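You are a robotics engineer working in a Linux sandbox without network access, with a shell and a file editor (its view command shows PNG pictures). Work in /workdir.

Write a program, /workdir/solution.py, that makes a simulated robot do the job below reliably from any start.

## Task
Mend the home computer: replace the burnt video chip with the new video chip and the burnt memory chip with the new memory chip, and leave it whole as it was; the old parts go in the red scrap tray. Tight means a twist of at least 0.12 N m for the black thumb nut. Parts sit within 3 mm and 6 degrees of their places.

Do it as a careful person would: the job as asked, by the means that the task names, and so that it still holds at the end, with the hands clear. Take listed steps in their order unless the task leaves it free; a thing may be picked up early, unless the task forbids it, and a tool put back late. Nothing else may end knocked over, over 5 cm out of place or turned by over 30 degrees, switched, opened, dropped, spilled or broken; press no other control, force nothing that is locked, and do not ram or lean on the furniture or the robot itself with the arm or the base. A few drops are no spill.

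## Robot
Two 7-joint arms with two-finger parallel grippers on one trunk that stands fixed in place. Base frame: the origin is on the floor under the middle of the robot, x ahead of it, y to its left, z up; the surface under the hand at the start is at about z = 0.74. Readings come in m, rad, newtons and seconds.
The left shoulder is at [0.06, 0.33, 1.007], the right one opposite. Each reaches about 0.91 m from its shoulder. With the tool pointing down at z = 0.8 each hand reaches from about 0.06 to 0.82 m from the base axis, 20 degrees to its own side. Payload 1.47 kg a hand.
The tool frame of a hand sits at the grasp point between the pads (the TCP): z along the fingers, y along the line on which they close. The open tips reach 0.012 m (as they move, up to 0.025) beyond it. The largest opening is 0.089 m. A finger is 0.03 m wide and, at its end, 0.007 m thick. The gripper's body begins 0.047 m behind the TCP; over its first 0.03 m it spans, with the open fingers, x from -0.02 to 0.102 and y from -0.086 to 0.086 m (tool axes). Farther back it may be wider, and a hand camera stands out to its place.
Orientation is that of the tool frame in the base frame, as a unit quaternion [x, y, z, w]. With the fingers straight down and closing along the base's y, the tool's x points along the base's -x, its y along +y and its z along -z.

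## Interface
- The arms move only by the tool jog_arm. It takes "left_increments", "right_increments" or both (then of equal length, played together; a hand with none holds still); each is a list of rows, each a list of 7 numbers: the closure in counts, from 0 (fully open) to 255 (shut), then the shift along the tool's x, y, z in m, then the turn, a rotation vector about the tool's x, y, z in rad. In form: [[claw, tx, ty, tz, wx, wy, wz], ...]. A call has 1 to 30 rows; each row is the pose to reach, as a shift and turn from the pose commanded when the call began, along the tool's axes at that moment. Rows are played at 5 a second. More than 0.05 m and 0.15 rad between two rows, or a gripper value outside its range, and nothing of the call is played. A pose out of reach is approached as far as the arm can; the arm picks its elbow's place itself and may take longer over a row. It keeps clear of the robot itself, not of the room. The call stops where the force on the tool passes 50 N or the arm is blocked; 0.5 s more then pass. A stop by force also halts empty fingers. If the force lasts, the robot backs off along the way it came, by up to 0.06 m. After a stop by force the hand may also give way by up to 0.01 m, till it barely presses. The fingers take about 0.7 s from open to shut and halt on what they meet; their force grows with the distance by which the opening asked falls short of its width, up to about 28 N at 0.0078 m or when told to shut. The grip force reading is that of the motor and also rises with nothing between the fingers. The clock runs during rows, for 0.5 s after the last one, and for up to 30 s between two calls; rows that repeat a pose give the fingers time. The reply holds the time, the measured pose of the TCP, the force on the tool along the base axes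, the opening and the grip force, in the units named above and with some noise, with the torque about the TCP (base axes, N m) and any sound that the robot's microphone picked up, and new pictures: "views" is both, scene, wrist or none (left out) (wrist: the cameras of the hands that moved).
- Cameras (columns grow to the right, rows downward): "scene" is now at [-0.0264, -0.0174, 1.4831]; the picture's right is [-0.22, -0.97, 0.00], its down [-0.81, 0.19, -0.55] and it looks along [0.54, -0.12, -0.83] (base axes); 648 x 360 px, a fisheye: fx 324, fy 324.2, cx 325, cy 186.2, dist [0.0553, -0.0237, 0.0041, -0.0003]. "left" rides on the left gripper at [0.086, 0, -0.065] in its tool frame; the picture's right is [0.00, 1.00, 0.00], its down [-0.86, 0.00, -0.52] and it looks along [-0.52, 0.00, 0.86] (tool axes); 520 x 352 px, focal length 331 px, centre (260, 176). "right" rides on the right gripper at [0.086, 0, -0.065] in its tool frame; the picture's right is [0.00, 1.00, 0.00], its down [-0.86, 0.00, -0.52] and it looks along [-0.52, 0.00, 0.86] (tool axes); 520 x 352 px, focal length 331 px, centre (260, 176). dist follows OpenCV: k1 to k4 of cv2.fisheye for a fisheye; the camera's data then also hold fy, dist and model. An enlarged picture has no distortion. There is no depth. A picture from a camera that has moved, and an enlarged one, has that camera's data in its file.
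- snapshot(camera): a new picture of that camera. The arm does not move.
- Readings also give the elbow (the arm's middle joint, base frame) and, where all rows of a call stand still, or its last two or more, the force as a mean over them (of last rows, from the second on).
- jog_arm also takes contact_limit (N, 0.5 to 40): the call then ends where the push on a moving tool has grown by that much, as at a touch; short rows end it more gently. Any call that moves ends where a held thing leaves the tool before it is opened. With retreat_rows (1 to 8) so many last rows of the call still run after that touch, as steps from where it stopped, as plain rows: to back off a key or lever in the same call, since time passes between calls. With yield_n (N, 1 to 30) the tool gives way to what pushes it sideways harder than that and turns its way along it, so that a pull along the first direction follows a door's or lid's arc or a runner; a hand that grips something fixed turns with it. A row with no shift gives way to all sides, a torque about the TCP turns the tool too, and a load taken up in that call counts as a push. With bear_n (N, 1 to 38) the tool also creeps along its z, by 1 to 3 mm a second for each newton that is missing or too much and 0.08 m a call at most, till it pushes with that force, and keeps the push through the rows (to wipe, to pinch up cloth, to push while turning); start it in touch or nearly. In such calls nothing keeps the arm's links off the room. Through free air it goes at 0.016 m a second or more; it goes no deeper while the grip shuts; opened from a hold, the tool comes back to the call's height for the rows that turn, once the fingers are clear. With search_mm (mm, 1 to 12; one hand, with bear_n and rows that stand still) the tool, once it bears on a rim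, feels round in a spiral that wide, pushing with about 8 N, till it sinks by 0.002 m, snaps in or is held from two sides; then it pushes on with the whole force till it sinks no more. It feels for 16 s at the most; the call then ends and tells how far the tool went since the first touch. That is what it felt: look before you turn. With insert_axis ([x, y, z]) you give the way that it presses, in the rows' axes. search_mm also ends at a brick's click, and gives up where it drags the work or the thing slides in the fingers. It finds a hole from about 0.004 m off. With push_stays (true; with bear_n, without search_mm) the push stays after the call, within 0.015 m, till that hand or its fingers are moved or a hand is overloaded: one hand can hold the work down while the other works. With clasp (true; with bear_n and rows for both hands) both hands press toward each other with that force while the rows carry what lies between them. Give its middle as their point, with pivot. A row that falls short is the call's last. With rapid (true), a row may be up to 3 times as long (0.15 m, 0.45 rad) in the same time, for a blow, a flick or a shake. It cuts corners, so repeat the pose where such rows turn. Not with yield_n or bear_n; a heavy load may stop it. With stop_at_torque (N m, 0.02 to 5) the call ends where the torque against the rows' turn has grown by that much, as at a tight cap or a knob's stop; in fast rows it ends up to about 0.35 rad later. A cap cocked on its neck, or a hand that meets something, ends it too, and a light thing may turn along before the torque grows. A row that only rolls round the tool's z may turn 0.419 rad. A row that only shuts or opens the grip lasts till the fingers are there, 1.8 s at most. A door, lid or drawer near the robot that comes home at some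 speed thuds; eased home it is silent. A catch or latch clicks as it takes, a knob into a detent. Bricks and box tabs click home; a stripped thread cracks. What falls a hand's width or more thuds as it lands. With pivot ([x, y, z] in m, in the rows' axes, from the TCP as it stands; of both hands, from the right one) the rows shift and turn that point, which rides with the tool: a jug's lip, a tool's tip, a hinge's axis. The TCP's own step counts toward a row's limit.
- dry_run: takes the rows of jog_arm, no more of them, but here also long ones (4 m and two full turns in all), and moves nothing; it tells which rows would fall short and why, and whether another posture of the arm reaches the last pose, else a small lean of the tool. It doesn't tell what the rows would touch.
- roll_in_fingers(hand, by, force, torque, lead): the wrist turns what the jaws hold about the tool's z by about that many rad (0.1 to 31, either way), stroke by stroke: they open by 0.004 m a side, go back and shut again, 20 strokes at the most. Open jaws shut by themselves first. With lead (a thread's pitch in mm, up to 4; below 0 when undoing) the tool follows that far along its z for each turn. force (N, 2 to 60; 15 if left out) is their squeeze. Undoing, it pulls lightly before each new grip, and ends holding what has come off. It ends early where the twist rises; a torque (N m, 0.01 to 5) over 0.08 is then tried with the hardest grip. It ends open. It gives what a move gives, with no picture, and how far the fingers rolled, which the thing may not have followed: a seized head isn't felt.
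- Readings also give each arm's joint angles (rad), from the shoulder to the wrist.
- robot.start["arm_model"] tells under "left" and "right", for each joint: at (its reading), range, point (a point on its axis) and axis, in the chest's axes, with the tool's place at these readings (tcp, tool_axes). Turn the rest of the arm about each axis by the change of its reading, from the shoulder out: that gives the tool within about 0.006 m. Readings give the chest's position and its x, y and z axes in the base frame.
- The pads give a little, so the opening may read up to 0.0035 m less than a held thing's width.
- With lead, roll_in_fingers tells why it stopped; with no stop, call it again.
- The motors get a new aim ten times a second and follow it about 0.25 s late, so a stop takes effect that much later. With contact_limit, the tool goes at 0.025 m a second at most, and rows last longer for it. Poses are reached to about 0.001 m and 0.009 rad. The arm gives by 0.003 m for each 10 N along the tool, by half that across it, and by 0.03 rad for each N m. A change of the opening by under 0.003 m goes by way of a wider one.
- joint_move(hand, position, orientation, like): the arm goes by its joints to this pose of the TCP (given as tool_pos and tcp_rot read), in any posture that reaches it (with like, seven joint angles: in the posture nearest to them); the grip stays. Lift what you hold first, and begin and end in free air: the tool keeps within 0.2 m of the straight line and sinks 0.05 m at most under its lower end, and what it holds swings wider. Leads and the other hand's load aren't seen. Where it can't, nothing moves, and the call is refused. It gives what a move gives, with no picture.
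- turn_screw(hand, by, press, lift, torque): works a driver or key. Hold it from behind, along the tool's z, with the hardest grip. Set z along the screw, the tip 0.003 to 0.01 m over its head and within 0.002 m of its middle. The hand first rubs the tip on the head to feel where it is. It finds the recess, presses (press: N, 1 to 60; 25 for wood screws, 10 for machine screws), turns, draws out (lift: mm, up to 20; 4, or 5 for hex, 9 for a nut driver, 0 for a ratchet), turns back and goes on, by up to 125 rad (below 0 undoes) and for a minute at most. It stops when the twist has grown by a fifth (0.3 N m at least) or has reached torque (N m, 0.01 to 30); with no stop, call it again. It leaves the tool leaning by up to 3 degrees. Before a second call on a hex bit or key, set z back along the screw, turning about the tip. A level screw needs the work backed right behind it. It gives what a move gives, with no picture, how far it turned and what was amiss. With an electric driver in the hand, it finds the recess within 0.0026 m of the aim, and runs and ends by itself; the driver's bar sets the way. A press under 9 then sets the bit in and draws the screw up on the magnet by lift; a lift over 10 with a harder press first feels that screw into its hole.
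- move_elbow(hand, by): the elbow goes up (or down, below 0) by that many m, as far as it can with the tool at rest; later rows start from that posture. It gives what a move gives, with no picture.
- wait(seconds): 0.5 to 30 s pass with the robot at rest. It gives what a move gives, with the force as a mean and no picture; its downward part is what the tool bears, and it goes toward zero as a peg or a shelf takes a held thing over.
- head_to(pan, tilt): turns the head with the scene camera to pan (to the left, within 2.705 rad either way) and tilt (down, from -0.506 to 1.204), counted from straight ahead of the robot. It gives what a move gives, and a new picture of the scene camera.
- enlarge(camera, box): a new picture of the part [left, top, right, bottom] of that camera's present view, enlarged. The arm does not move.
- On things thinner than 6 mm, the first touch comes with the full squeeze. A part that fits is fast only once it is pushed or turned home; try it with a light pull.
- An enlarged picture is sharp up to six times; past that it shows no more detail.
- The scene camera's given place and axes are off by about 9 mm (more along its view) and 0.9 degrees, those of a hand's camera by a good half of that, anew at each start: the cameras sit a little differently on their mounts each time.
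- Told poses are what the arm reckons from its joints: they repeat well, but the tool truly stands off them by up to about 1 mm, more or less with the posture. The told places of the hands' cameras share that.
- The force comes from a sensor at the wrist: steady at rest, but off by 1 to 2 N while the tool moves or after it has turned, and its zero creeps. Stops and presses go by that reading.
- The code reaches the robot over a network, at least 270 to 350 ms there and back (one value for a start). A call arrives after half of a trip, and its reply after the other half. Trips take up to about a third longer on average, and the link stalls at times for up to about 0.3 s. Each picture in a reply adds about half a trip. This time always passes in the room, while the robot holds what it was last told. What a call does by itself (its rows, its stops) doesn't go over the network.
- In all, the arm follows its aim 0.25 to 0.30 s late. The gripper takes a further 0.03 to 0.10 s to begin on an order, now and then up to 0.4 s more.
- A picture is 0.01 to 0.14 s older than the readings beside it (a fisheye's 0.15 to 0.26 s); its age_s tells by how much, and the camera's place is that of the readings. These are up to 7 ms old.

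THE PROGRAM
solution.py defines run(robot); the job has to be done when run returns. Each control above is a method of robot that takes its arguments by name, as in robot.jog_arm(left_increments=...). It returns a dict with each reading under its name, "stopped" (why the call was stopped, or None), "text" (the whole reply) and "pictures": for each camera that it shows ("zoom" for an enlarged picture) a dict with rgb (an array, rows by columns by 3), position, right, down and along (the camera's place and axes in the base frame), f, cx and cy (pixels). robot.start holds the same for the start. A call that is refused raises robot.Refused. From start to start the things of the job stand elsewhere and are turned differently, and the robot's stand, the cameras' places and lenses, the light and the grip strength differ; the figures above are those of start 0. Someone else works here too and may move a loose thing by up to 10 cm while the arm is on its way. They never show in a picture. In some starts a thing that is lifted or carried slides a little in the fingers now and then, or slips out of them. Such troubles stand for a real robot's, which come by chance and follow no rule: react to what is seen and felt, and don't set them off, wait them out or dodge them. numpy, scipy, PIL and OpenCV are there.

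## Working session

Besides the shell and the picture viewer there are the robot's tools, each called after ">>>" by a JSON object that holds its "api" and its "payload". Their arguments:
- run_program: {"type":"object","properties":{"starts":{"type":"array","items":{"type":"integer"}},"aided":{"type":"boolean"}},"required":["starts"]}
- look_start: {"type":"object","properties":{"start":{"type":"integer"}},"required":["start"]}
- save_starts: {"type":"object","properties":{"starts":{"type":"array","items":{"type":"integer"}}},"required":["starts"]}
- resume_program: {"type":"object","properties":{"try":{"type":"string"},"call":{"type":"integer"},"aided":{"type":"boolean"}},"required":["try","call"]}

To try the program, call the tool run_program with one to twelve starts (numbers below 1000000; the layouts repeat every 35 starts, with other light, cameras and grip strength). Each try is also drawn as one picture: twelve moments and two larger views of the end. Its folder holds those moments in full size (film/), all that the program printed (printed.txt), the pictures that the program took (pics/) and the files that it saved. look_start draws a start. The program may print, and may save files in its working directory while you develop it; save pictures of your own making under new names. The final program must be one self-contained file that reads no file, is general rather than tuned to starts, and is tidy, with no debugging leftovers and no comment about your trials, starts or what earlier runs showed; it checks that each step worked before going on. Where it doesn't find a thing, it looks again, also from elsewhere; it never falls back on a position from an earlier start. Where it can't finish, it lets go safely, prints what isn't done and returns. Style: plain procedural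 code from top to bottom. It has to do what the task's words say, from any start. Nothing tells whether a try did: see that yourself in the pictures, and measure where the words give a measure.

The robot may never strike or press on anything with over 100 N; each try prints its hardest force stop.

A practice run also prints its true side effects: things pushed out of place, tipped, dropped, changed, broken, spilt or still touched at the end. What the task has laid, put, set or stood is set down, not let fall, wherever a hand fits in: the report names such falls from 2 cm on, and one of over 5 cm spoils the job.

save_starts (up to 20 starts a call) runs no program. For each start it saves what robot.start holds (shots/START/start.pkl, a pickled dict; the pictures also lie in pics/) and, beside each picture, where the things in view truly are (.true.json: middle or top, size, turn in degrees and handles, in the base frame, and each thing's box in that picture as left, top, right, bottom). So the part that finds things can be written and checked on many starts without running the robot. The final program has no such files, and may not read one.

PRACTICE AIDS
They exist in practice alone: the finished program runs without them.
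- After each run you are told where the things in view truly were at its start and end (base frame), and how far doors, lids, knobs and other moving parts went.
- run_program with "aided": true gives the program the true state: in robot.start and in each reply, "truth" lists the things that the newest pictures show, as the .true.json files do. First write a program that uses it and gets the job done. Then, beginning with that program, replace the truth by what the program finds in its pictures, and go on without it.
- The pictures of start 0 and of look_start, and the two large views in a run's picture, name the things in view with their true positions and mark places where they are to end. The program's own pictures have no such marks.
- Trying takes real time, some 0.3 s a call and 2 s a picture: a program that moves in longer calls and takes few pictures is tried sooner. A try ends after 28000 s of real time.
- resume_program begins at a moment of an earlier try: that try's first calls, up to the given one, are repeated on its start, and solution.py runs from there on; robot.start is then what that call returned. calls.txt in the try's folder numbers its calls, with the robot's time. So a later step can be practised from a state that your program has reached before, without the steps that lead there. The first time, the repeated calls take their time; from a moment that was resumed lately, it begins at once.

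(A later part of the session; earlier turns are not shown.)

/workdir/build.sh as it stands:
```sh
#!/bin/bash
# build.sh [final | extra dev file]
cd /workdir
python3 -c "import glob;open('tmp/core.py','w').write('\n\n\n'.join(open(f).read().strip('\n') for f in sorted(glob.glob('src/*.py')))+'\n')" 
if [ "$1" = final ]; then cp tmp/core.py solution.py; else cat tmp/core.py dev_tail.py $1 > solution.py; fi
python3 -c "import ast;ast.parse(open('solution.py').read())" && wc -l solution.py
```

```bash
cd /workdir && ./build.sh final && python3 lint.py; wc -l solution.py src/*.py; cat src/e_handling.py
```

```text
1945 solution.py
match_pins unused {'score'}
[]
blank runs 0 'the computer is shut again.")\n'
  1945 solution.py
   281 src/a_models.py
   286 src/b_robot.py
   388 src/c_vision.py
   371 src/d_finding.py
   623 src/e_handling.py
  3894 total
# ---------------------------------------------------------------- taking and setting down

LEANS = np.arange(-30, 61, 6) * DEG  # away from the camera, whose housing is in the way
PLAY = 10 * MM  # by how much the fingers stand wider than a part before and after they hold it


def proper_grips(name):
    """The tool poses, in the part's frame, with which the part goes into its seat."""
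    thing = THINGS[name]
    place = thing["hold"].mean(axis=0) * [1, 1, 0] + UP * (thing["tips"] + tip_reach(np.ptp(thing["hold"][:, 1])))
    return [pointing(place, yaw) for yaw in np.arange(0, 360, 45 if name in STUDS else 180) * DEG]


def plumb_strain(hand, pose):
    """The strain of a pose from which the tool may hardly lean, even when a little higher."""
    reached = in_reach(hand, moved(pose, UP * 0.015))
    lean = angle_between(reached, pose)
    return strain(hand, reached) + 10 * lean if lean < 4.2 * DEG else np.inf


def onward_strain(hand, name):
    """How awkward for this hand the place is at which the part is to end."""
    if name.startswith("burnt"):
        return 8 * max(-spare_reach(hand, pointing(THINGS["scrap tray"]["pose"][:3, 3], 0)), 0)
    return plumb_strain(hand, pointing(seat_of(name)[:3, 3] + UP * 0.03, usual_yaw(hand)))


def plan_proper_grip(name):
    """(hand, tool pose, width, opening) to take the part as it goes into its seat; None if it can't be."""
    thing, heights = THINGS[name], height_map(2 * MM, name)
    width = np.ptp(thing["hold"][:, 1])
    points = hand_points(width + PLAY)
    plans = []
    for hand, grip in itertools.product(SIDE, proper_grips(name)):
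        tool, at_seat = thing["pose"] @ grip, seat_of(name) @ grip
        if name in STUDS:
            at_seat = pointing(at_seat[:3, 3], usual_yaw(hand))
        cost = plumb_strain(hand, tool)
        if name.startswith("burnt"):
            cost += onward_strain(hand, name)
        else:
            cost += plumb_strain(hand, at_seat) + 0.1 * angle_between(tool, at_seat)
        if cost < np.inf and tilt_of(thing["pose"]) < DEG and clearance(heights, tool, points) > MM:
            plans.append((cost, hand, in_reach(hand, tool), width, width + PLAY))
    return min(plans, key=first)[1:] if plans else None


def righting(name, grip):
    """The tool's roll and lean at which a part held with this grip is as upright as it can be.

    Toward its camera the tool can lean only till the palm comes down as low as the part.
    """
    x, y, z = grip[:3, 2]
    roll, lean = np.clip(-np.arcsin(np.clip(y, -1, 1)), -0.5, 0.5), np.clip(np.arctan2(x, -z), -0.9, LEANS[-1])
    while lean < LEANS[0]:
        upward = leaned((0, 0, 0), 0, roll, lean)[2, :3]
        if (PALM @ upward).min() > (placed(grip, THINGS[name]["bounds"]) @ upward).min():
            break
        lean = min(lean + 4 * DEG, LEANS[0])
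    return roll, lean


def unsteadiness(name, grip, width):
    """How badly a part that is still needed would lie, and how far fall, if set down with this grip.

    A chip is best turned over by way of its end, for it does not stay on its side.
    """
    tool = leaned((0, 0, 0), 0, *righting(name, grip))
    stance = tool @ grip
    fall = placed(stance, THINGS[name]["bounds"])[:, 2].min() - placed(tool, finger_blocks(width))[..., 2].min()
    return (4 * tilt_of(stance) + 2 * abs(stance[2, int("chip" in name)]) + 80 * max(fall, 0)) * ("burnt" not in name)


def grip_directions(name, body):
    """Ways to close on a box of a part, as (cost, axis of the part, tool pose with the TCP at its middle).

    A way costs more where it is askew, above all to a thin box.
    """
    pose, sizes = THINGS[name]["pose"], np.ptp(body, axis=0)
    middle = placed(pose, body.mean(axis=0))
    for axis, sign, twist in itertools.product(range(3), (1, -1), np.array([0, -10, 10, -30, 30]) * DEG):
        across = sign * pose[:3, axis]
        slope = np.arcsin(np.clip(across[2], -1, 1))
        if abs(slope) > 45 * DEG or sizes[axis] + PLAY > FULL_OPENING:
            continue
        for roll, lean in itertools.product(np.array([0, -8, 8, -16, 16, -28, 28]) * DEG, LEANS):
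            tool = leaned(middle, np.arctan2(across[1], across[0]) + np.pi / 2 + twist, roll - slope, lean)
            yield (abs(twist) + abs(roll)) * max(2, 0.03 / sizes[axis]) + 0.1 * (axis != 1), axis, tool


def easiest_grip(name, body, failed):
    """(cost, plan) of the easiest firm grip on a box of the part that is unlike the failed ones."""
    pose = THINGS[name]["pose"]
    with_part, without_part = height_map(2 * MM), height_map(2 * MM, name)
    sizes, solid = np.ptp(body, axis=0), lattice(body, MM)
    height = np.ptp(placed(pose, solid)[:, 2])
    spreads = np.ptp(placed(pose, body)[:, :2] @ pose[:2, :3], axis=0) / np.maximum(np.hypot(*pose[:2, :3]), 0.5)
    openings = np.minimum(np.maximum(sizes, spreads) + PLAY, FULL_OPENING)
    hands = [(hand_points(opening), hand_points(size)) for opening, size in zip(openings, sizes)]
    pads = [lattice(box(-15, 15, 0, 0, -20, 0), 2 * MM) + UP * tip_reach(size) for size in sizes]
    faces = [[placed(pose, solid[solid[:, axis] == end]) for end in set(body[:, axis])] for axis in range(3)]
    onward = {hand: onward_strain(hand, name) if name.startswith("burnt") else 0 for hand in SIDE}
    plans = []
    for cost, axis, tool in grip_directions(name, body):
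        lows = pads[axis] @ tool[2, :3]
        tool = tool @ frame(-pads[axis][lows < lows.min() + sizes.min()].mean(axis=0))
        cost += sum(np.exp(-3 * angle_between(between(pose, tool), old)) for old in failed)
        at_best = unsteadiness(name, moved(between(tool, pose), UP * 0.03), sizes[axis])
        for hand in SIDE:
            effort, sideways = cost + strain(hand, tool) + onward[hand], np.cross(UP, tool[:3, 1])
            plans += [(effort + 25 * abs(aside) + at_best, at_best, hand, axis, moved(tool, sideways * aside))
                      for aside in np.array([0, -6, 6, -12, 12, -18, 18]) * MM if effort < np.inf]
    best = (np.inf, None)
    for cost, at_best, hand, axis, tool in sorted(plans, key=first):
        if cost > best[0]:
            break
        rise = UP - tool[2, 1] * tool[:3, 1]
        tool = moved(tool, -rise * height / 2)
        for _ in range(3):
            room = min(clearance(with_part, tool, hands[axis][0]), clearance(without_part, tool, hands[axis][1]))
            tool = moved(tool, rise / rise[2] * max(MM - room, 0))
        touching = [placed(np.linalg.inv(tool), face) for face in faces[axis]]
        area = min(((abs(face[:, 0]) < FINGER_HALF_WIDTH) & (face[:, 2] < tip_reach(sizes[axis]))).sum()
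                   for face in touching) * MM ** 2
        firmness = area / min(*np.delete(sizes, axis), 0.018) ** 2
        if room > 0 and firmness > (0.35 if len(failed) < 2 else 0.15) and spare_reach(hand, tool) > 0:
            cost += 3 * max(0.8 - firmness, 0) + 30 * max(0.35 - firmness, 0)
            cost += unsteadiness(name, between(tool, pose), sizes[axis]) - at_best
            best = min(best, (cost, (hand, tool, sizes[axis], openings[axis])), key=first)
    return best


def plan_any_grip(name, failed):
    """(hand, tool pose, width, opening) to take the part by its hold or as a whole; None if it can't be."""
    thing = THINGS[name]
    bodies = [thing["hold"]] + [thing["bounds"]] * (not np.allclose(thing["hold"], thing["bounds"]))
    return min((easiest_grip(name, body, failed) for body in bodies), key=first)[1]


def roomier_shifts(hand, name, heights):
    """(cost, shift) for the short slides that give a part more room or bring it nearer, best first."""
    pose, body = THINGS[name]["pose"], lattice(THINGS[name]["bounds"], 4 * MM)
    walls = np.clip(heights - placed(pose, body)[:, 2].min(), 0, 8 * MM)
    crowding = cv2.GaussianBlur(100 * walls, (0, 0), 0.012 / MAP_CELL)

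    def cost(shift):
        columns, rows = cells(placed(pose, body) + shift).T
        too_far = max(-spare_reach(hand, pointing(pose[:3, 3] + shift, 0)), 0)
        return crowding[rows, columns].mean() + 2 * too_far + np.linalg.norm(shift)

    def free(shift):
        return clearance(heights, moved(pose, shift), body) > min(clearance(heights, pose, body), 0) - 3 * MM

    rays = [np.outer(np.arange(4, 45, 4) * MM, (np.cos(angle), np.sin(angle), 0)) for angle in ALL_ROUND]
    shifts = [(cost(shift), shift) for ray in rays for shift in itertools.takewhile(free, ray)]
    return [entry for entry in sorted(shifts, key=first)[:20] if entry[0] < cost(np.zeros(3)) - 0.02]


def drag_clear(robot, name):
    """With the shut fingers on its top, slide a chip to where it is easier to take, if there is such a place."""
    thing, heights, points = THINGS[name], height_map(0, name), hand_points(0)
    hand, middle = hand_for(thing["pose"]), middle_of(thing["shapes"], thing["pose"])
    top = middle - UP * clearance(height_map(0), frame(), [middle])
    plans = [(np.inf, None, None)]
    for (cost, shift), yaw in itertools.product(roomier_shifts(hand, name, heights), ALL_ROUND):
        tool = in_reach(hand, pointing(top + UP * tip_reach(0), yaw + bearing(hand, thing["pose"])))
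        effort, tips = cost + abs(tool[2, 0]) + strain(hand, tool), placed(tool, np.vstack(finger_blocks(0)))
        lowest = tips[tips[:, 2] < tips[:, 2].min() + MM].mean(axis=0)
        tool = moved(tool, top - 4 * MM * shift / np.linalg.norm(shift) - lowest)
        if min(clearance(heights, moved(tool, share * shift), points) for share in (0, 0.5, 1)) > MM:
            plans.append((effort, tool, shift))
    _, tool, shift = min(plans, key=first)
    if tool is not None:
        travel(robot, hand, moved(tool, UP * 0.015), 0.0)
        glide(robot, hand, in_reach(hand, moved(tool, -UP * 4 * MM)), contact_limit=4)
        thing.update(pose=moved(thing["pose"], shift / 2), sure=False)
        way = shift @ AIM[hand][:3, :3]
        jog(robot, hand, [(0.0, share * way, (0, 0, 0)) for share in np.linspace(0, 1, 15)], bear_n=4)
        AIM[hand] = tool_of(hand)
        locate(robot, name)


def locate_with_neighbours(robot, name):
    """Measure where a loose part is, and the tray and the pad if they may be in the way."""
    locate(robot, name)
    for other in ("scrap tray", "chip pad"):
        near = THINGS[other]
        if not near["sure"] and near["pose"] is not None and apart(near["pose"], THINGS[name]["pose"]) < 0.12:
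            pose = examine(robot, other, near["pose"])
            near.update(pose=near["pose"] if pose is None else pose, sure=True)
            locate(robot, name)


def tip_over(robot, name):
    """With the shut fingers, nudge a chip that stands on end onto its pins."""
    thing = THINGS[name]
    hand = hand_for(thing["pose"])
    way, top = -thing["pose"][:3, 2] * [1, 1, 0], placed(thing["pose"], thing["bounds"])[:, 2].max()
    yaw = usual_yaw(hand) + wrapped(4 * np.arctan2(way[1], way[0])) / 4
    behind = pointing(at_height(thing["pose"], top - 8 * MM + tip_reach(0))[:3, 3] - 0.03 * way, yaw)
    travel(robot, hand, behind, 0.0)
    glide(robot, hand, in_reach(hand, moved(behind, 0.04 * way)), contact_limit=8)
    thing.update(pose=at_height(moved(levelled(thing["pose"], np.inf), thing["radius"] * way), BENCH_Z), sure=False)


def on_end(name):
    pose = THINGS[name]["pose"]
    return "chip" in name and pose is not None and abs(pose[2, 0]) > 0.85 and tilt_of(pose) < 97 * DEG


def choose_grip(robot, name, failed):
    """See how a part lies and plan a grip: (whether it is a proper one, hand, tool pose, width, opening)."""
    thing = THINGS[name]
    if on_end(name):
        tip_over(robot, name)
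    if failed or not thing["seated"]:
        locate_with_neighbours(robot, name)
        thing["seated"] &= bool(apart(thing["pose"], seat_of(name)) < 3 * MM)
    if thing["seated"]:
        thing["pose"] = seat_of(name)
    elif failed and "chip" in name and not plan_proper_grip(name):
        drag_clear(robot, name)
    proper = plan_proper_grip(name) if thing["seated"] or len(failed) % 3 < 2 else None
    plan = proper or plan_any_grip(name, failed)
    if plan is None:
        thing["sure"] = False
        failed.append(frame())
        raise Setback(f"no grip reaches the {name}")
    return (bool(proper), *plan)


def take(robot, name, failed):
    """Close the fingers on a part and lift it a little; failed holds the grips tried in vain."""
    thing = THINGS[name]
    proper, hand, tool, width, opening = choose_grip(robot, name, failed)
    if proper and name in STUDS:
        thing["pose"] = frame(thing["pose"][:3, 3], UP * yaw_and_lean(tool)[0])
    failed.append(between(thing["pose"], tool))
    travel(robot, hand, moved(tool, UP * 0.02), opening)
    for force in (5, 5, 7):
        if not glide(robot, hand, tool, contact_limit=force):
            settle(robot, hand, tool)
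            break
        if tool_of(hand)[2, 3] < tool[2, 3] + 2 * MM:
            glide(robot, hand, moved(tool_of(hand), UP * 0.5 * MM))
            break
    else:
        raise Setback(f"the fingers met something on their way to the {name}")
    grip = between(tool_of(hand), thing["pose"])
    set_opening(robot, hand, 0.0)
    if abs(READING[hand + "_opening"] - width) > (min(4 * MM, 0.6 * width) if proper else 0.6 * width):
        set_opening(robot, hand, opening)
        raise Setback(f"the fingers missed the {name}")
    HELD.update(hand=hand, name=name, grip=grip, width=width, proper=proper)
    if thing["seated"] and name in STUDS:
        unscrew(robot, hand)
    if glide(robot, hand, in_reach(hand, at_height(AIM[hand], tool[2, 3] + 0.016)), contact_limit=20):
        release(robot)
        thing["seated"] = True
        raise Setback(f"the {name} does not come free")
    thing["seated"] = False
    failed.clear()


def release(robot):
    """Open the fingers and draw them up off the part."""
    hand, name = HELD["hand"], HELD["name"]
    THINGS[name].update(pose=levelled(tool_of(hand) @ HELD["grip"], 50 * DEG), sure=HELD["proper"])
    HELD.clear()
    set_opening(robot, hand, min(READING[hand + "_opening"] + PLAY + 2 * MM, FULL_OPENING))
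    glide(robot, hand, in_reach(hand, moved(AIM[hand], UP * 0.03)))


def resting_tool(tool, place):
    """The tool pose, turned like tool, at which the held part rests with its middle over place."""
    shapes, part = THINGS[HELD["name"]]["shapes"], tool @ HELD["grip"]
    return moved(tool, place - (*middle_of(shapes, part)[:2], placed(part, corners_of(shapes))[:, 2].min()))


def set_down(robot, tool):
    """Lower the held part to about this tool pose, till it is felt to rest, and let go."""
    hand, name = HELD["hand"], HELD["name"]
    travel(robot, hand, moved(tool, UP * 0.055))
    if spare_reach(hand, moved(tool, UP * 0.055)) < 0:
        glide(robot, hand, in_reach(hand, moved(tool, UP * 0.02)))
    for _ in range(3):
        touched = glide(robot, hand, moved(tool, -UP * 0.018), contact_limit=3.5)
        if touched and tool_of(hand)[2, 3] < tool[2, 3] + (3 if HELD["proper"] else 6) * MM:
            break
    if not touched or tool_of(hand)[2, 3] > tool[2, 3] + 0.012:
        raise Setback(f"the {name} did not come to rest where it should")
    release(robot)
    pose, corners = THINGS[name]["pose"], corners_of(THINGS[name]["shapes"])
    THINGS[name]["pose"] = moved(pose, -UP * clearance(height_map(0, name), pose, corners))


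def free_places(name, stance):
    """Bare places on the bench with room for the fingers and for the part to tip, nearest its seat first."""
    size = max(THINGS[name]["radius"], np.ptp(placed(stance, THINGS[name]["bounds"])[:, 2]), 0.033)
    bare = BENCH["bare"] & (height_map(0) < BENCH_Z + MM)
    room = cv2.distanceTransform(bare, cv2.DIST_L2, 5) * MAP_CELL
    places = lattice(box(-300, 300, -400, 400, 0, 0), 0.015) + at_height(seat_of(name), BENCH_Z)[:3, 3]
    columns, rows = cells(places).T
    places = places[room[rows, columns] > size + 0.012]
    return sorted(places, key=lambda place: apart(frame(place), seat_of(name)))


def plan_free_place():
    """The tool pose that stands the held part where it is easy to take to its seat."""
    hand, name = HELD["hand"], HELD["name"]
    seat, heights = seat_of(name), height_map(6 * MM)
    least = min(onward_strain(side, name) for side in SIDE)
    fitters = [side for side in SIDE if onward_strain(side, name) <= least + 0.5]
    points = hand_points(READING[hand + "_opening"] + PLAY)
    roll, lean = righting(name, HELD["grip"])
    best = (np.inf, None)
    for place in free_places(name, leaned((0, 0, 0), 0, roll, lean) @ HELD["grip"]):
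        distance = 5 * apart(frame(place), seat)
        if distance < best[0] and any(0.05 < spare_reach(side, pointing(place, 0)) < 0.38 for side in fitters):
            for yaw in ALL_ROUND[::2]:
                tool = resting_tool(leaned(place, yaw, roll, lean), place)
                tool = moved(tool, UP * max(BENCH_Z - placed(tool, points)[:, 2].min(), 0))
                askew = abs(wrapped(yaw_of(tool @ HELD["grip"]) - yaw_of(seat))) * (name not in STUDS)
                cost = distance + strain(hand, tool) - (np.pi - tilt_of(tool)) + 0.3 * askew
                if cost < best[0] and clearance(heights, tool, points) > -MM:
                    best = (cost, tool)
    if best[1] is None:
        raise Setback(f"there is no free place for the {name}")
    return best[1]


def put_aside(robot):
    """Stand the held part on a free place; a place at which that fails isn't tried again."""
    tool = plan_free_place()
    place = (tool @ HELD["grip"])[None, :3, 3]
    try:
        set_down(robot, tool)
    except Setback:
        cv2.circle(BENCH["bare"], cells(place)[0].tolist(), 10, 0, -1)
        raise


def plan_tray_place():
    """The tool pose that lays the held chip in the tray, tipped as little as reach allows.

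    The fingers, or at worst the chip, may come down on the chip that is already there.
    """
    hand, tray, heights = HELD["hand"], THINGS["scrap tray"]["pose"], height_map(6 * MM)
    chip = placed(HELD["grip"], lattice(THINGS[HELD["name"]]["bounds"], 8 * MM))
    points = np.vstack([hand_points(READING[hand + "_opening"] + PLAY + 2 * MM), chip])
    plans = []
    for yaw, lean in itertools.product(ALL_ROUND, np.arange(-42, 57, 7) * DEG):
        over_origin = resting_tool(leaned((0, 0, 0), yaw, 0, lean), np.zeros(3))
        effort = abs((over_origin @ HELD["grip"])[2, 0]) + 0.1 * abs(wrapped(yaw - yaw_and_lean(AIM[hand])[0]))
        for place in lattice(box(-36, 36, -18, 18, TRAY_FLOOR, TRAY_FLOOR), 0.0095):
            tool = moved(over_origin, placed(tray, place))
            if spare_reach(hand, moved(tool, UP * 0.01)) > 0:
                plans.append((effort + strain(hand, tool) + 2 * np.hypot(abs(place[0]) - 0.024, place[1]), tool))
    best = (np.inf, None)
    for cost, tool in sorted(plans, key=first):
        if cost < best[0]:
            columns, rows = cells(placed(tool, chip)).T
            under = heights[rows, columns].max() - tray[2, 3] - TRAY_FLOOR * MM
            lift = max(-clearance(heights, tool, points), 0)
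            if max(under, lift) < 0.012:
                best = min(best, (cost + 150 * under + 60 * lift, moved(tool, UP * lift)), key=first)
    if best[1] is None:
        raise Setback("there is no place within reach in the scrap tray")
    return best[1]


def in_tray(name):
    place = between(THINGS["scrap tray"]["pose"], THINGS[name]["pose"])[:3, 3]
    return (abs(place) < THINGS["scrap tray"]["bounds"].max(axis=0) - 6 * MM).all()


# ---------------------------------------------------------------- fitting parts

THREAD_PITCH, THREAD_LENGTH = 0.8 * MM, 4.8 * MM
TIGHT = 0.17  # N m: the twist asked for, with room for the error of the sensor


def inspect_grip(robot):
    """Measure how the part sits in the fingers; tells whether it can be fitted like that."""
    hand, name = HELD["hand"], HELD["name"]
    shapes, doubt = THINGS[name]["shapes"], SLID_DOWN if name in STUDS else GRIPPED
    view = look(robot, hand, name, tool_of(hand) @ HELD["grip"], 0.012)
    poses = [refine([view], shapes, moved(view["tool"] @ HELD["grip"], -UP * slide * MM), doubt)
             for slide in (0, -2, 2, 4, 6, 8)]
    scores = [quality(view, shapes, pose) - 0.01 * count for count, pose in enumerate(poses)]
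    if max(scores) < THINGS[name]["enough"]:
        return False
    HELD["grip"] = between(view["tool"], poses[np.argmax(scores)])
    return HELD["grip"][2, 2] < -np.cos(5 * DEG)


def snapped():
    """Whether a part was heard to snap into its seat, and not to pop out again."""
    heard = " ".join(SOUNDS)
    return heard.count("snap") > heard.count("pop")


def insert(robot):
    """Bring the held part into its seat, or a nut onto its stud; tells whether it went in."""
    hand, name = HELD["hand"], HELD["name"]
    seat, entry = seat_of(name), THINGS[name]["entry"]
    home = THREAD_LENGTH if name in STUDS else 0.0
    if name in STUDS:
        seat = moved(seat, turn=UP * (usual_yaw(hand) - yaw_of(seat @ np.linalg.inv(HELD["grip"]))))

    def over_seat(shift):
        tool = in_reach(hand, moved(seat, shift) @ np.linalg.inv(HELD["grip"]))
        return moved(tool, (moved(seat, shift) - tool @ HELD["grip"])[:3, 3])

    travel(robot, hand, over_seat(UP * (entry + 0.012)))
    ring = [(0, 0, 0)] + [1.3 * MM * np.array([np.cos(a), np.sin(a), 0])
                          for a in np.array([90, 270, 30, 210, 150, 330]) * DEG]
    for count, shift in enumerate(ring):
        if count in (0, 3) and not inspect_grip(robot):
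            return False
        above = over_seat(shift + UP * (entry + 3 * MM))
        glide(robot, hand, above)
        settle(robot, hand, above)
        SOUNDS.clear()
        for force in (4, 6):
            glide(robot, hand, moved(above, -UP * (entry + 7 * MM - home)), contact_limit=force)
            height = (tool_of(hand) @ HELD["grip"] - seat)[2, 3]
            if height < home + 1.5 * MM or snapped():
                return True
        glide(robot, hand, above)
    return False


def press_home(robot, name):
    """Push a part that lies loose in its seat with the shut fingers till it snaps in."""
    above = placed(seat_of(name), UP * (THINGS[name]["top"] + tip_reach(0) + 6 * MM))
    hand = hand_for(seat_of(name))
    for force in (5, 10):
        travel(robot, hand, pointing(above, usual_yaw(hand)), 0.0)
        feel_down(robot, hand, 0.014, force)
        if snapped():
            return
    THINGS[name]["seated"] = False
    raise Setback(f"the {name} does not snap in")


def turn_wrist(robot, hand, wrist, lead=0.0, regrip=False, **options):
    """Roll the tool till its last joint is at wrist, following a thread of that lead.

    With regrip the fingers let go for the roll and shut again after it.
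    """
    angle = wrist_of(hand) - wrist
    opening = READING[hand + "_opening"] + PLAY if regrip else 0.0
    rows = [(opening, UP * lead * turn / (2 * np.pi), UP * turn)
            for turn in np.linspace(0, angle, int(abs(angle) / 0.415) + 2)]
    return jog(robot, hand, rows + [(0.0, *rows[-1][1:])] if regrip else rows[1:], **options)


def unscrew(robot, hand):
    """Turn the held nut stroke by stroke till a light pull lifts it."""
    turned = 0.0
    for stroke in range(14):
        if stroke:
            turn_wrist(robot, hand, -WRIST_RANGE, regrip=True)
        turned += WRIST_RANGE - wrist_of(hand)
        turn_wrist(robot, hand, WRIST_RANGE, THREAD_PITCH * (stroke < 8))
        if turned / (2 * np.pi) * THREAD_PITCH > THREAD_LENGTH:
            on_stud = AIM[hand]
            glide(robot, hand, moved(on_stud, UP * 5 * MM), contact_limit=5)
            if tool_of(hand)[2, 3] > on_stud[2, 3] + 3 * MM:
                return
            glide(robot, hand, on_stud)


def tighten(robot, hand):
    """Turn the held nut home; tells whether it is then felt to bear the twist of a tight nut.

    After a stop the wrist swings back and slackens the nut, so these last turns have none.
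    """
    turn_wrist(robot, hand, 1.5, regrip=True)
    turn_wrist(robot, hand, -0.5)
    set_opening(robot, hand, READING[hand + "_opening"] + PLAY)
    zero = READING[hand + "_moment"][2]
    set_opening(robot, hand, 0.0)
    for _ in range(12):
        turn_wrist(robot, hand, wrist_of(hand) - 0.1)
        if READING[hand + "_moment"][2] - zero > TIGHT:
            return True
    return False


def screw_on(robot):
    """Turn the held nut down its stud till it is tight, and let go."""
    hand, name = HELD["hand"], HELD["name"]
    grip = proper_grips(name)[0]
    centred = in_reach(hand, pointing((seat_of(name) @ grip)[:3, 3] + UP * THREAD_LENGTH, usual_yaw(hand)))
    set_opening(robot, hand, READING[hand + "_opening"] + PLAY)
    settle(robot, hand, centred)
    set_opening(robot, hand, 0.0)
    HELD["grip"] = np.linalg.inv(grip)
    glide(robot, hand, moved(centred, -UP * MM))
    for stroke in range(14):
        reply = turn_wrist(robot, hand, -WRIST_RANGE, THREAD_PITCH * (stroke < 7), stop_at_torque=TIGHT)
        if reply["stopped"] and tighten(robot, hand):
            release(robot)
            return
        turn_wrist(robot, hand, WRIST_RANGE, regrip=True)
    release(robot)
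    raise Setback(f"the {name} does not get tight")


# ---------------------------------------------------------------- the job

def take_off(robot, name, failed):
    """Take a part off the computer and stand it on the bench."""
    take(robot, name, failed)
    put_aside(robot)
    if name == "shield":
        SURVEYS.append(survey(robot)[0])


def scrap(robot, name, failed):
    """Pull a burnt chip and lay it in the scrap tray; one that fell in there may stay if it can't be taken."""
    tray = THINGS["scrap tray"]
    if not tray["sure"]:
        locate(robot, "scrap tray")
    try:
        take(robot, name, failed)
    except Setback:
        if not in_tray(name):
            raise
    if HELD:
        locate(robot, "scrap tray")
        set_down(robot, plan_tray_place())
    THINGS[name]["sure"] = False
    locate(robot, name)
    if not in_tray(name):
        raise Setback(f"the {name} is not in the tray")


def fit(robot, name, failed):
    """Take a part, by way of a free place if it lies awkwardly, and make it fast in its seat."""
    thing = THINGS[name]
    take(robot, name, failed)
    for _ in range(3):
        if not HELD["proper"]:
            put_aside(robot)
            take(robot, name, failed)
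    if not (HELD["proper"] and insert(robot)):
        HELD["proper"] = False
        raise Setback(f"the {name} needs a better grip")
    if name in STUDS:
        screw_on(robot)
    else:
        release(robot)
    thing.update(pose=seat_of(name), sure=True, seated=True)
    error = between(seat_of(name), locate(robot, name))
    if np.linalg.norm(error[:3, 3]) > 2 * MM or angle_between(error, frame()) > 4 * DEG and name not in STUDS:
        thing["seated"] = name in STUDS and apart(error, frame()) < 3 * MM
        raise Setback(f"the {name} does not sit right")
    if name not in (*STUDS, "shield") and not snapped():
        press_home(robot, name)


def let_go(robot):
    """Get rid of a held part safely: on a free place, or else on whatever is under it."""
    try:
        if HELD:
            put_aside(robot)
    except Setback as setback:
        print("Setback:", setback)
        if HELD:
            feel_down(robot, HELD["hand"], 0.12, 4)
            release(robot)


def attempt(robot, step, *arguments):
    """Do a step, again after each setback; tells whether it got done."""
    for _ in range(8):
        try:
            let_go(robot)
            step(robot, *arguments)
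            return True
        except (Setback, robot.Refused) as setback:
            print("Setback:", setback)
    return False


def wake_up(robot):
    for table in (READING, SOUNDS, HELD, SURVEYS):
        table.clear()
    note(robot.start)
    list_things()
    BENCH["places"] = map_points(MAP_REACH, MAP_CELL) + MAP_MIDDLE
    BENCH["heights"] = np.float32(BENCH["places"][..., 2])
    for camera in (*SIDE, "scene"):
        BIAS[camera], LENS[camera] = np.zeros(3), np.zeros(7)
    for hand in SIDE:
        joint = robot.start["arm_model"][hand]["point"][0]
        SHOULDER[hand] = READING["chest position"] + np.array(joint) @ READING["chest axes"]
        AIM[hand], OPENING[hand] = tool_of(hand), FULL_OPENING
        FIRST_VIEW[hand] = view_from(robot.start["pictures"][hand], hand)


def run(robot):
    wake_up(robot)
    steps = [(take_off, name) for name in (*STUDS, "shield")]
    for kind, cover in (("video", "heat sink"), ("memory", "clock board")):
        steps += [(take_off, cover), (scrap, f"burnt {kind} chip"), (fit, f"new {kind} chip"), (fit, cover)]
    steps += [(fit, name) for name in ("shield", *STUDS)]
    for step, name in list(steps) if attempt(robot, get_bearings) else ():
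        if attempt(robot, step, name, []):
            steps.remove((step, name))
        elif THINGS[name]["seated"] or (step is fit and name not in STUDS):
            break
    for hand in SIDE:
        attempt(robot, rest, hand)
    for step, name in steps:
        print("Not done:", step.__name__.replace("_", " "), "the", name)
    if not steps:
        print("Both chips are replaced and the computer is shut again.")
```

```bash
cd /workdir && ls; ls runs 2>/dev/null | tail -15; cat lg.sh; cat dv.py
```

```text
alltruth.py
bench.py
build.sh
dev_tail.py
dv.py
ed.py
keep
lg.sh
lib0.py
lint.py
mont.py
mv.sh
pics
rect.py
runs
shots
snaps.py
solution.py
src
start0
t1.py
t2.py
t3.py
t4.py
t5.py
tab.py
tmp
verify.py
x_deep.py
x_drop.py
x_dry.py
x_flip.py
x_res.py
x_sheet.py
x_slip.py
x_torque.py
x_tumble.py
035_start183
035_start184
035_start81
035_start99
036_start177
037_start176
037_start177
037_start180
037_start183
037_start184
037_start185
037_start186
037_start187
037_start188
037_start99
#!/bin/bash
# lg.sh run t0 t1 [grep -v pattern]
awk -v a=$2 -v b=$3 '$1>=a && $1<=b' runs/$1/log.txt | grep -v "${4:-zzzz}" | sed -E 's/(sight view[0-9]+|combine \[[^]]*\]).* -> /\1 -> /; s/ t0\.0\)/)/g; s/  +/ /g' | cut -c1-${W:-230}
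import pickle,glob,sys,os,time
for f in sorted(glob.glob('src/*.py')): exec(compile(open(f).read(),f,'exec'))
np.set_printoptions(precision=2,suppress=True,linewidth=170)
list_things(); BENCH['places']=map_points(MAP_REACH, MAP_CELL)+MAP_MIDDLE; BENCH['heights']=np.float32(map_points(MAP_REACH, MAP_CELL)[..., 2] + BENCH_Z)
def load(run,n):
    d=pickle.load(open(f'runs/{run}/v{n:03}.pkl','rb')); v=dict(d['view']); v['d']=d
    v['rgb']=cv2.GaussianBlur(d['pic']['rgb'].astype(np.float32),(0,0),0.7)
    LENS.update(d['lens']); BIAS.update(d['bias']); HELD.clear(); HELD.update(d['held'])
    for k,(p,s,se) in d['things'].items():
        if k in THINGS: THINGS[k].update(pose=p,sure=s,seated=se)
    return v
def draw(v,items=(),k=1):
    im=cv2.resize((255*(v['d']['pic']['rgb'][:,:,::-1]/255.)**0.75).astype('u1'),None,fx=k,fy=k,interpolation=cv2.INTER_CUBIC)
    for shapes,pose in items:
        if isinstance(shapes,str): shapes=THINGS[shapes]['shapes']
        m=trace(v,shapes,pose,1e-3)
        for p in project(v,placed(pose,m['points'])): cv2.circle(im,tuple(int(x) for x in np.round((p+.5)*k-.5)),1 if k>1 else 0,(0,0,255),-1)
    return im
def P(x,y,z,yaw=-90): return frame(np.array((x,y,z))*MM,(0,0,yaw*DEG))
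def sh(T): return np.append(T[:3,3]*1000,[yaw_of(T)/DEG,tilt_of(T)/DEG])
def grid(ims,cols,f='tmp/a.png',size=None):
    size=size or ims[0].shape[1::-1]
    ims=[cv2.resize(i,size,interpolation=cv2.INTER_AREA) for i in ims]; ims+=[0*ims[0]]*(-len(ims)%cols)
    cv2.imwrite(f,np.vstack([np.hstack(ims[i:i+cols]) for i in range(0,len(ims),cols)]))
def state(run,call=None):
    fs=sorted(glob.glob(f'runs/{run}/s*.pkl')); f=fs[-1] if call is None else f'runs/{run}/s{call:04}.pkl'
    d=pickle.load(open(f,'rb')); list_things()
    for k,t in d.pop('THINGS').items(): THINGS[k].update({a:t[a] for a in ('pose','sure','seated') if a in t})
    if 'PLAIN' in d: BENCH['bare']=d.pop('PLAIN')['bench']
    SURVEYS[:]=d.pop('SURVEYS',[])
    for k,x in d.items(): globals()[k].clear(); globals()[k].update(x)
    BENCH['places']=map_points(MAP_REACH, MAP_CELL)+MAP_MIDDLE
def replay(run,n,name,guess=None,pins=False):
    """examine() on the saved views n, n+1 with the state of that moment"""
    t=pickle.load(open(f'runs/{run}/v{n:03}.pkl','rb'))['t']
    calls=[int(l.split()[-3]) for l in open(f'runs/{run}/log.txt') if '>>>' in l and float(l.split()[0])<=t]
    state(run,calls[-1]); map_bench(SURVEYS[0])
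    vs=[load(run,n+k) for k in range(3 if pins else 2)]; load(run,n); it=iter(vs); g=globals()
    g['hover']=lambda *a,**k:None; g['look']=lambda *a,**k:next(it); g['hand_for']=lambda p:vs[0]['camera']
    r=(examine_pins if pins else examine)(None,name,THINGS[name]['pose'] if guess is None else guess)
    if r is not None: THINGS[name].update(pose=r,sure=True)
    return r,vs
def draw2(v,shapes,pose,k=1):
    im=draw(v,(),k); m=trace(v,shapes,pose,1.2e-3)
    ok=(abs(misfit(m,pose))<max(1.0,0.4*MM*pixels_per_metre(v,pose)))&(m['strength']>5)
    for p,o,s in zip(project(v,placed(pose,m['points'])),ok,m['strength']): cv2.circle(im,tuple(int(x) for x in np.round((p+.5)*k-.5)),1,(0,255,0) if o else (0,0,255) if s>5 else (0,255,255),-1)
    return im
```

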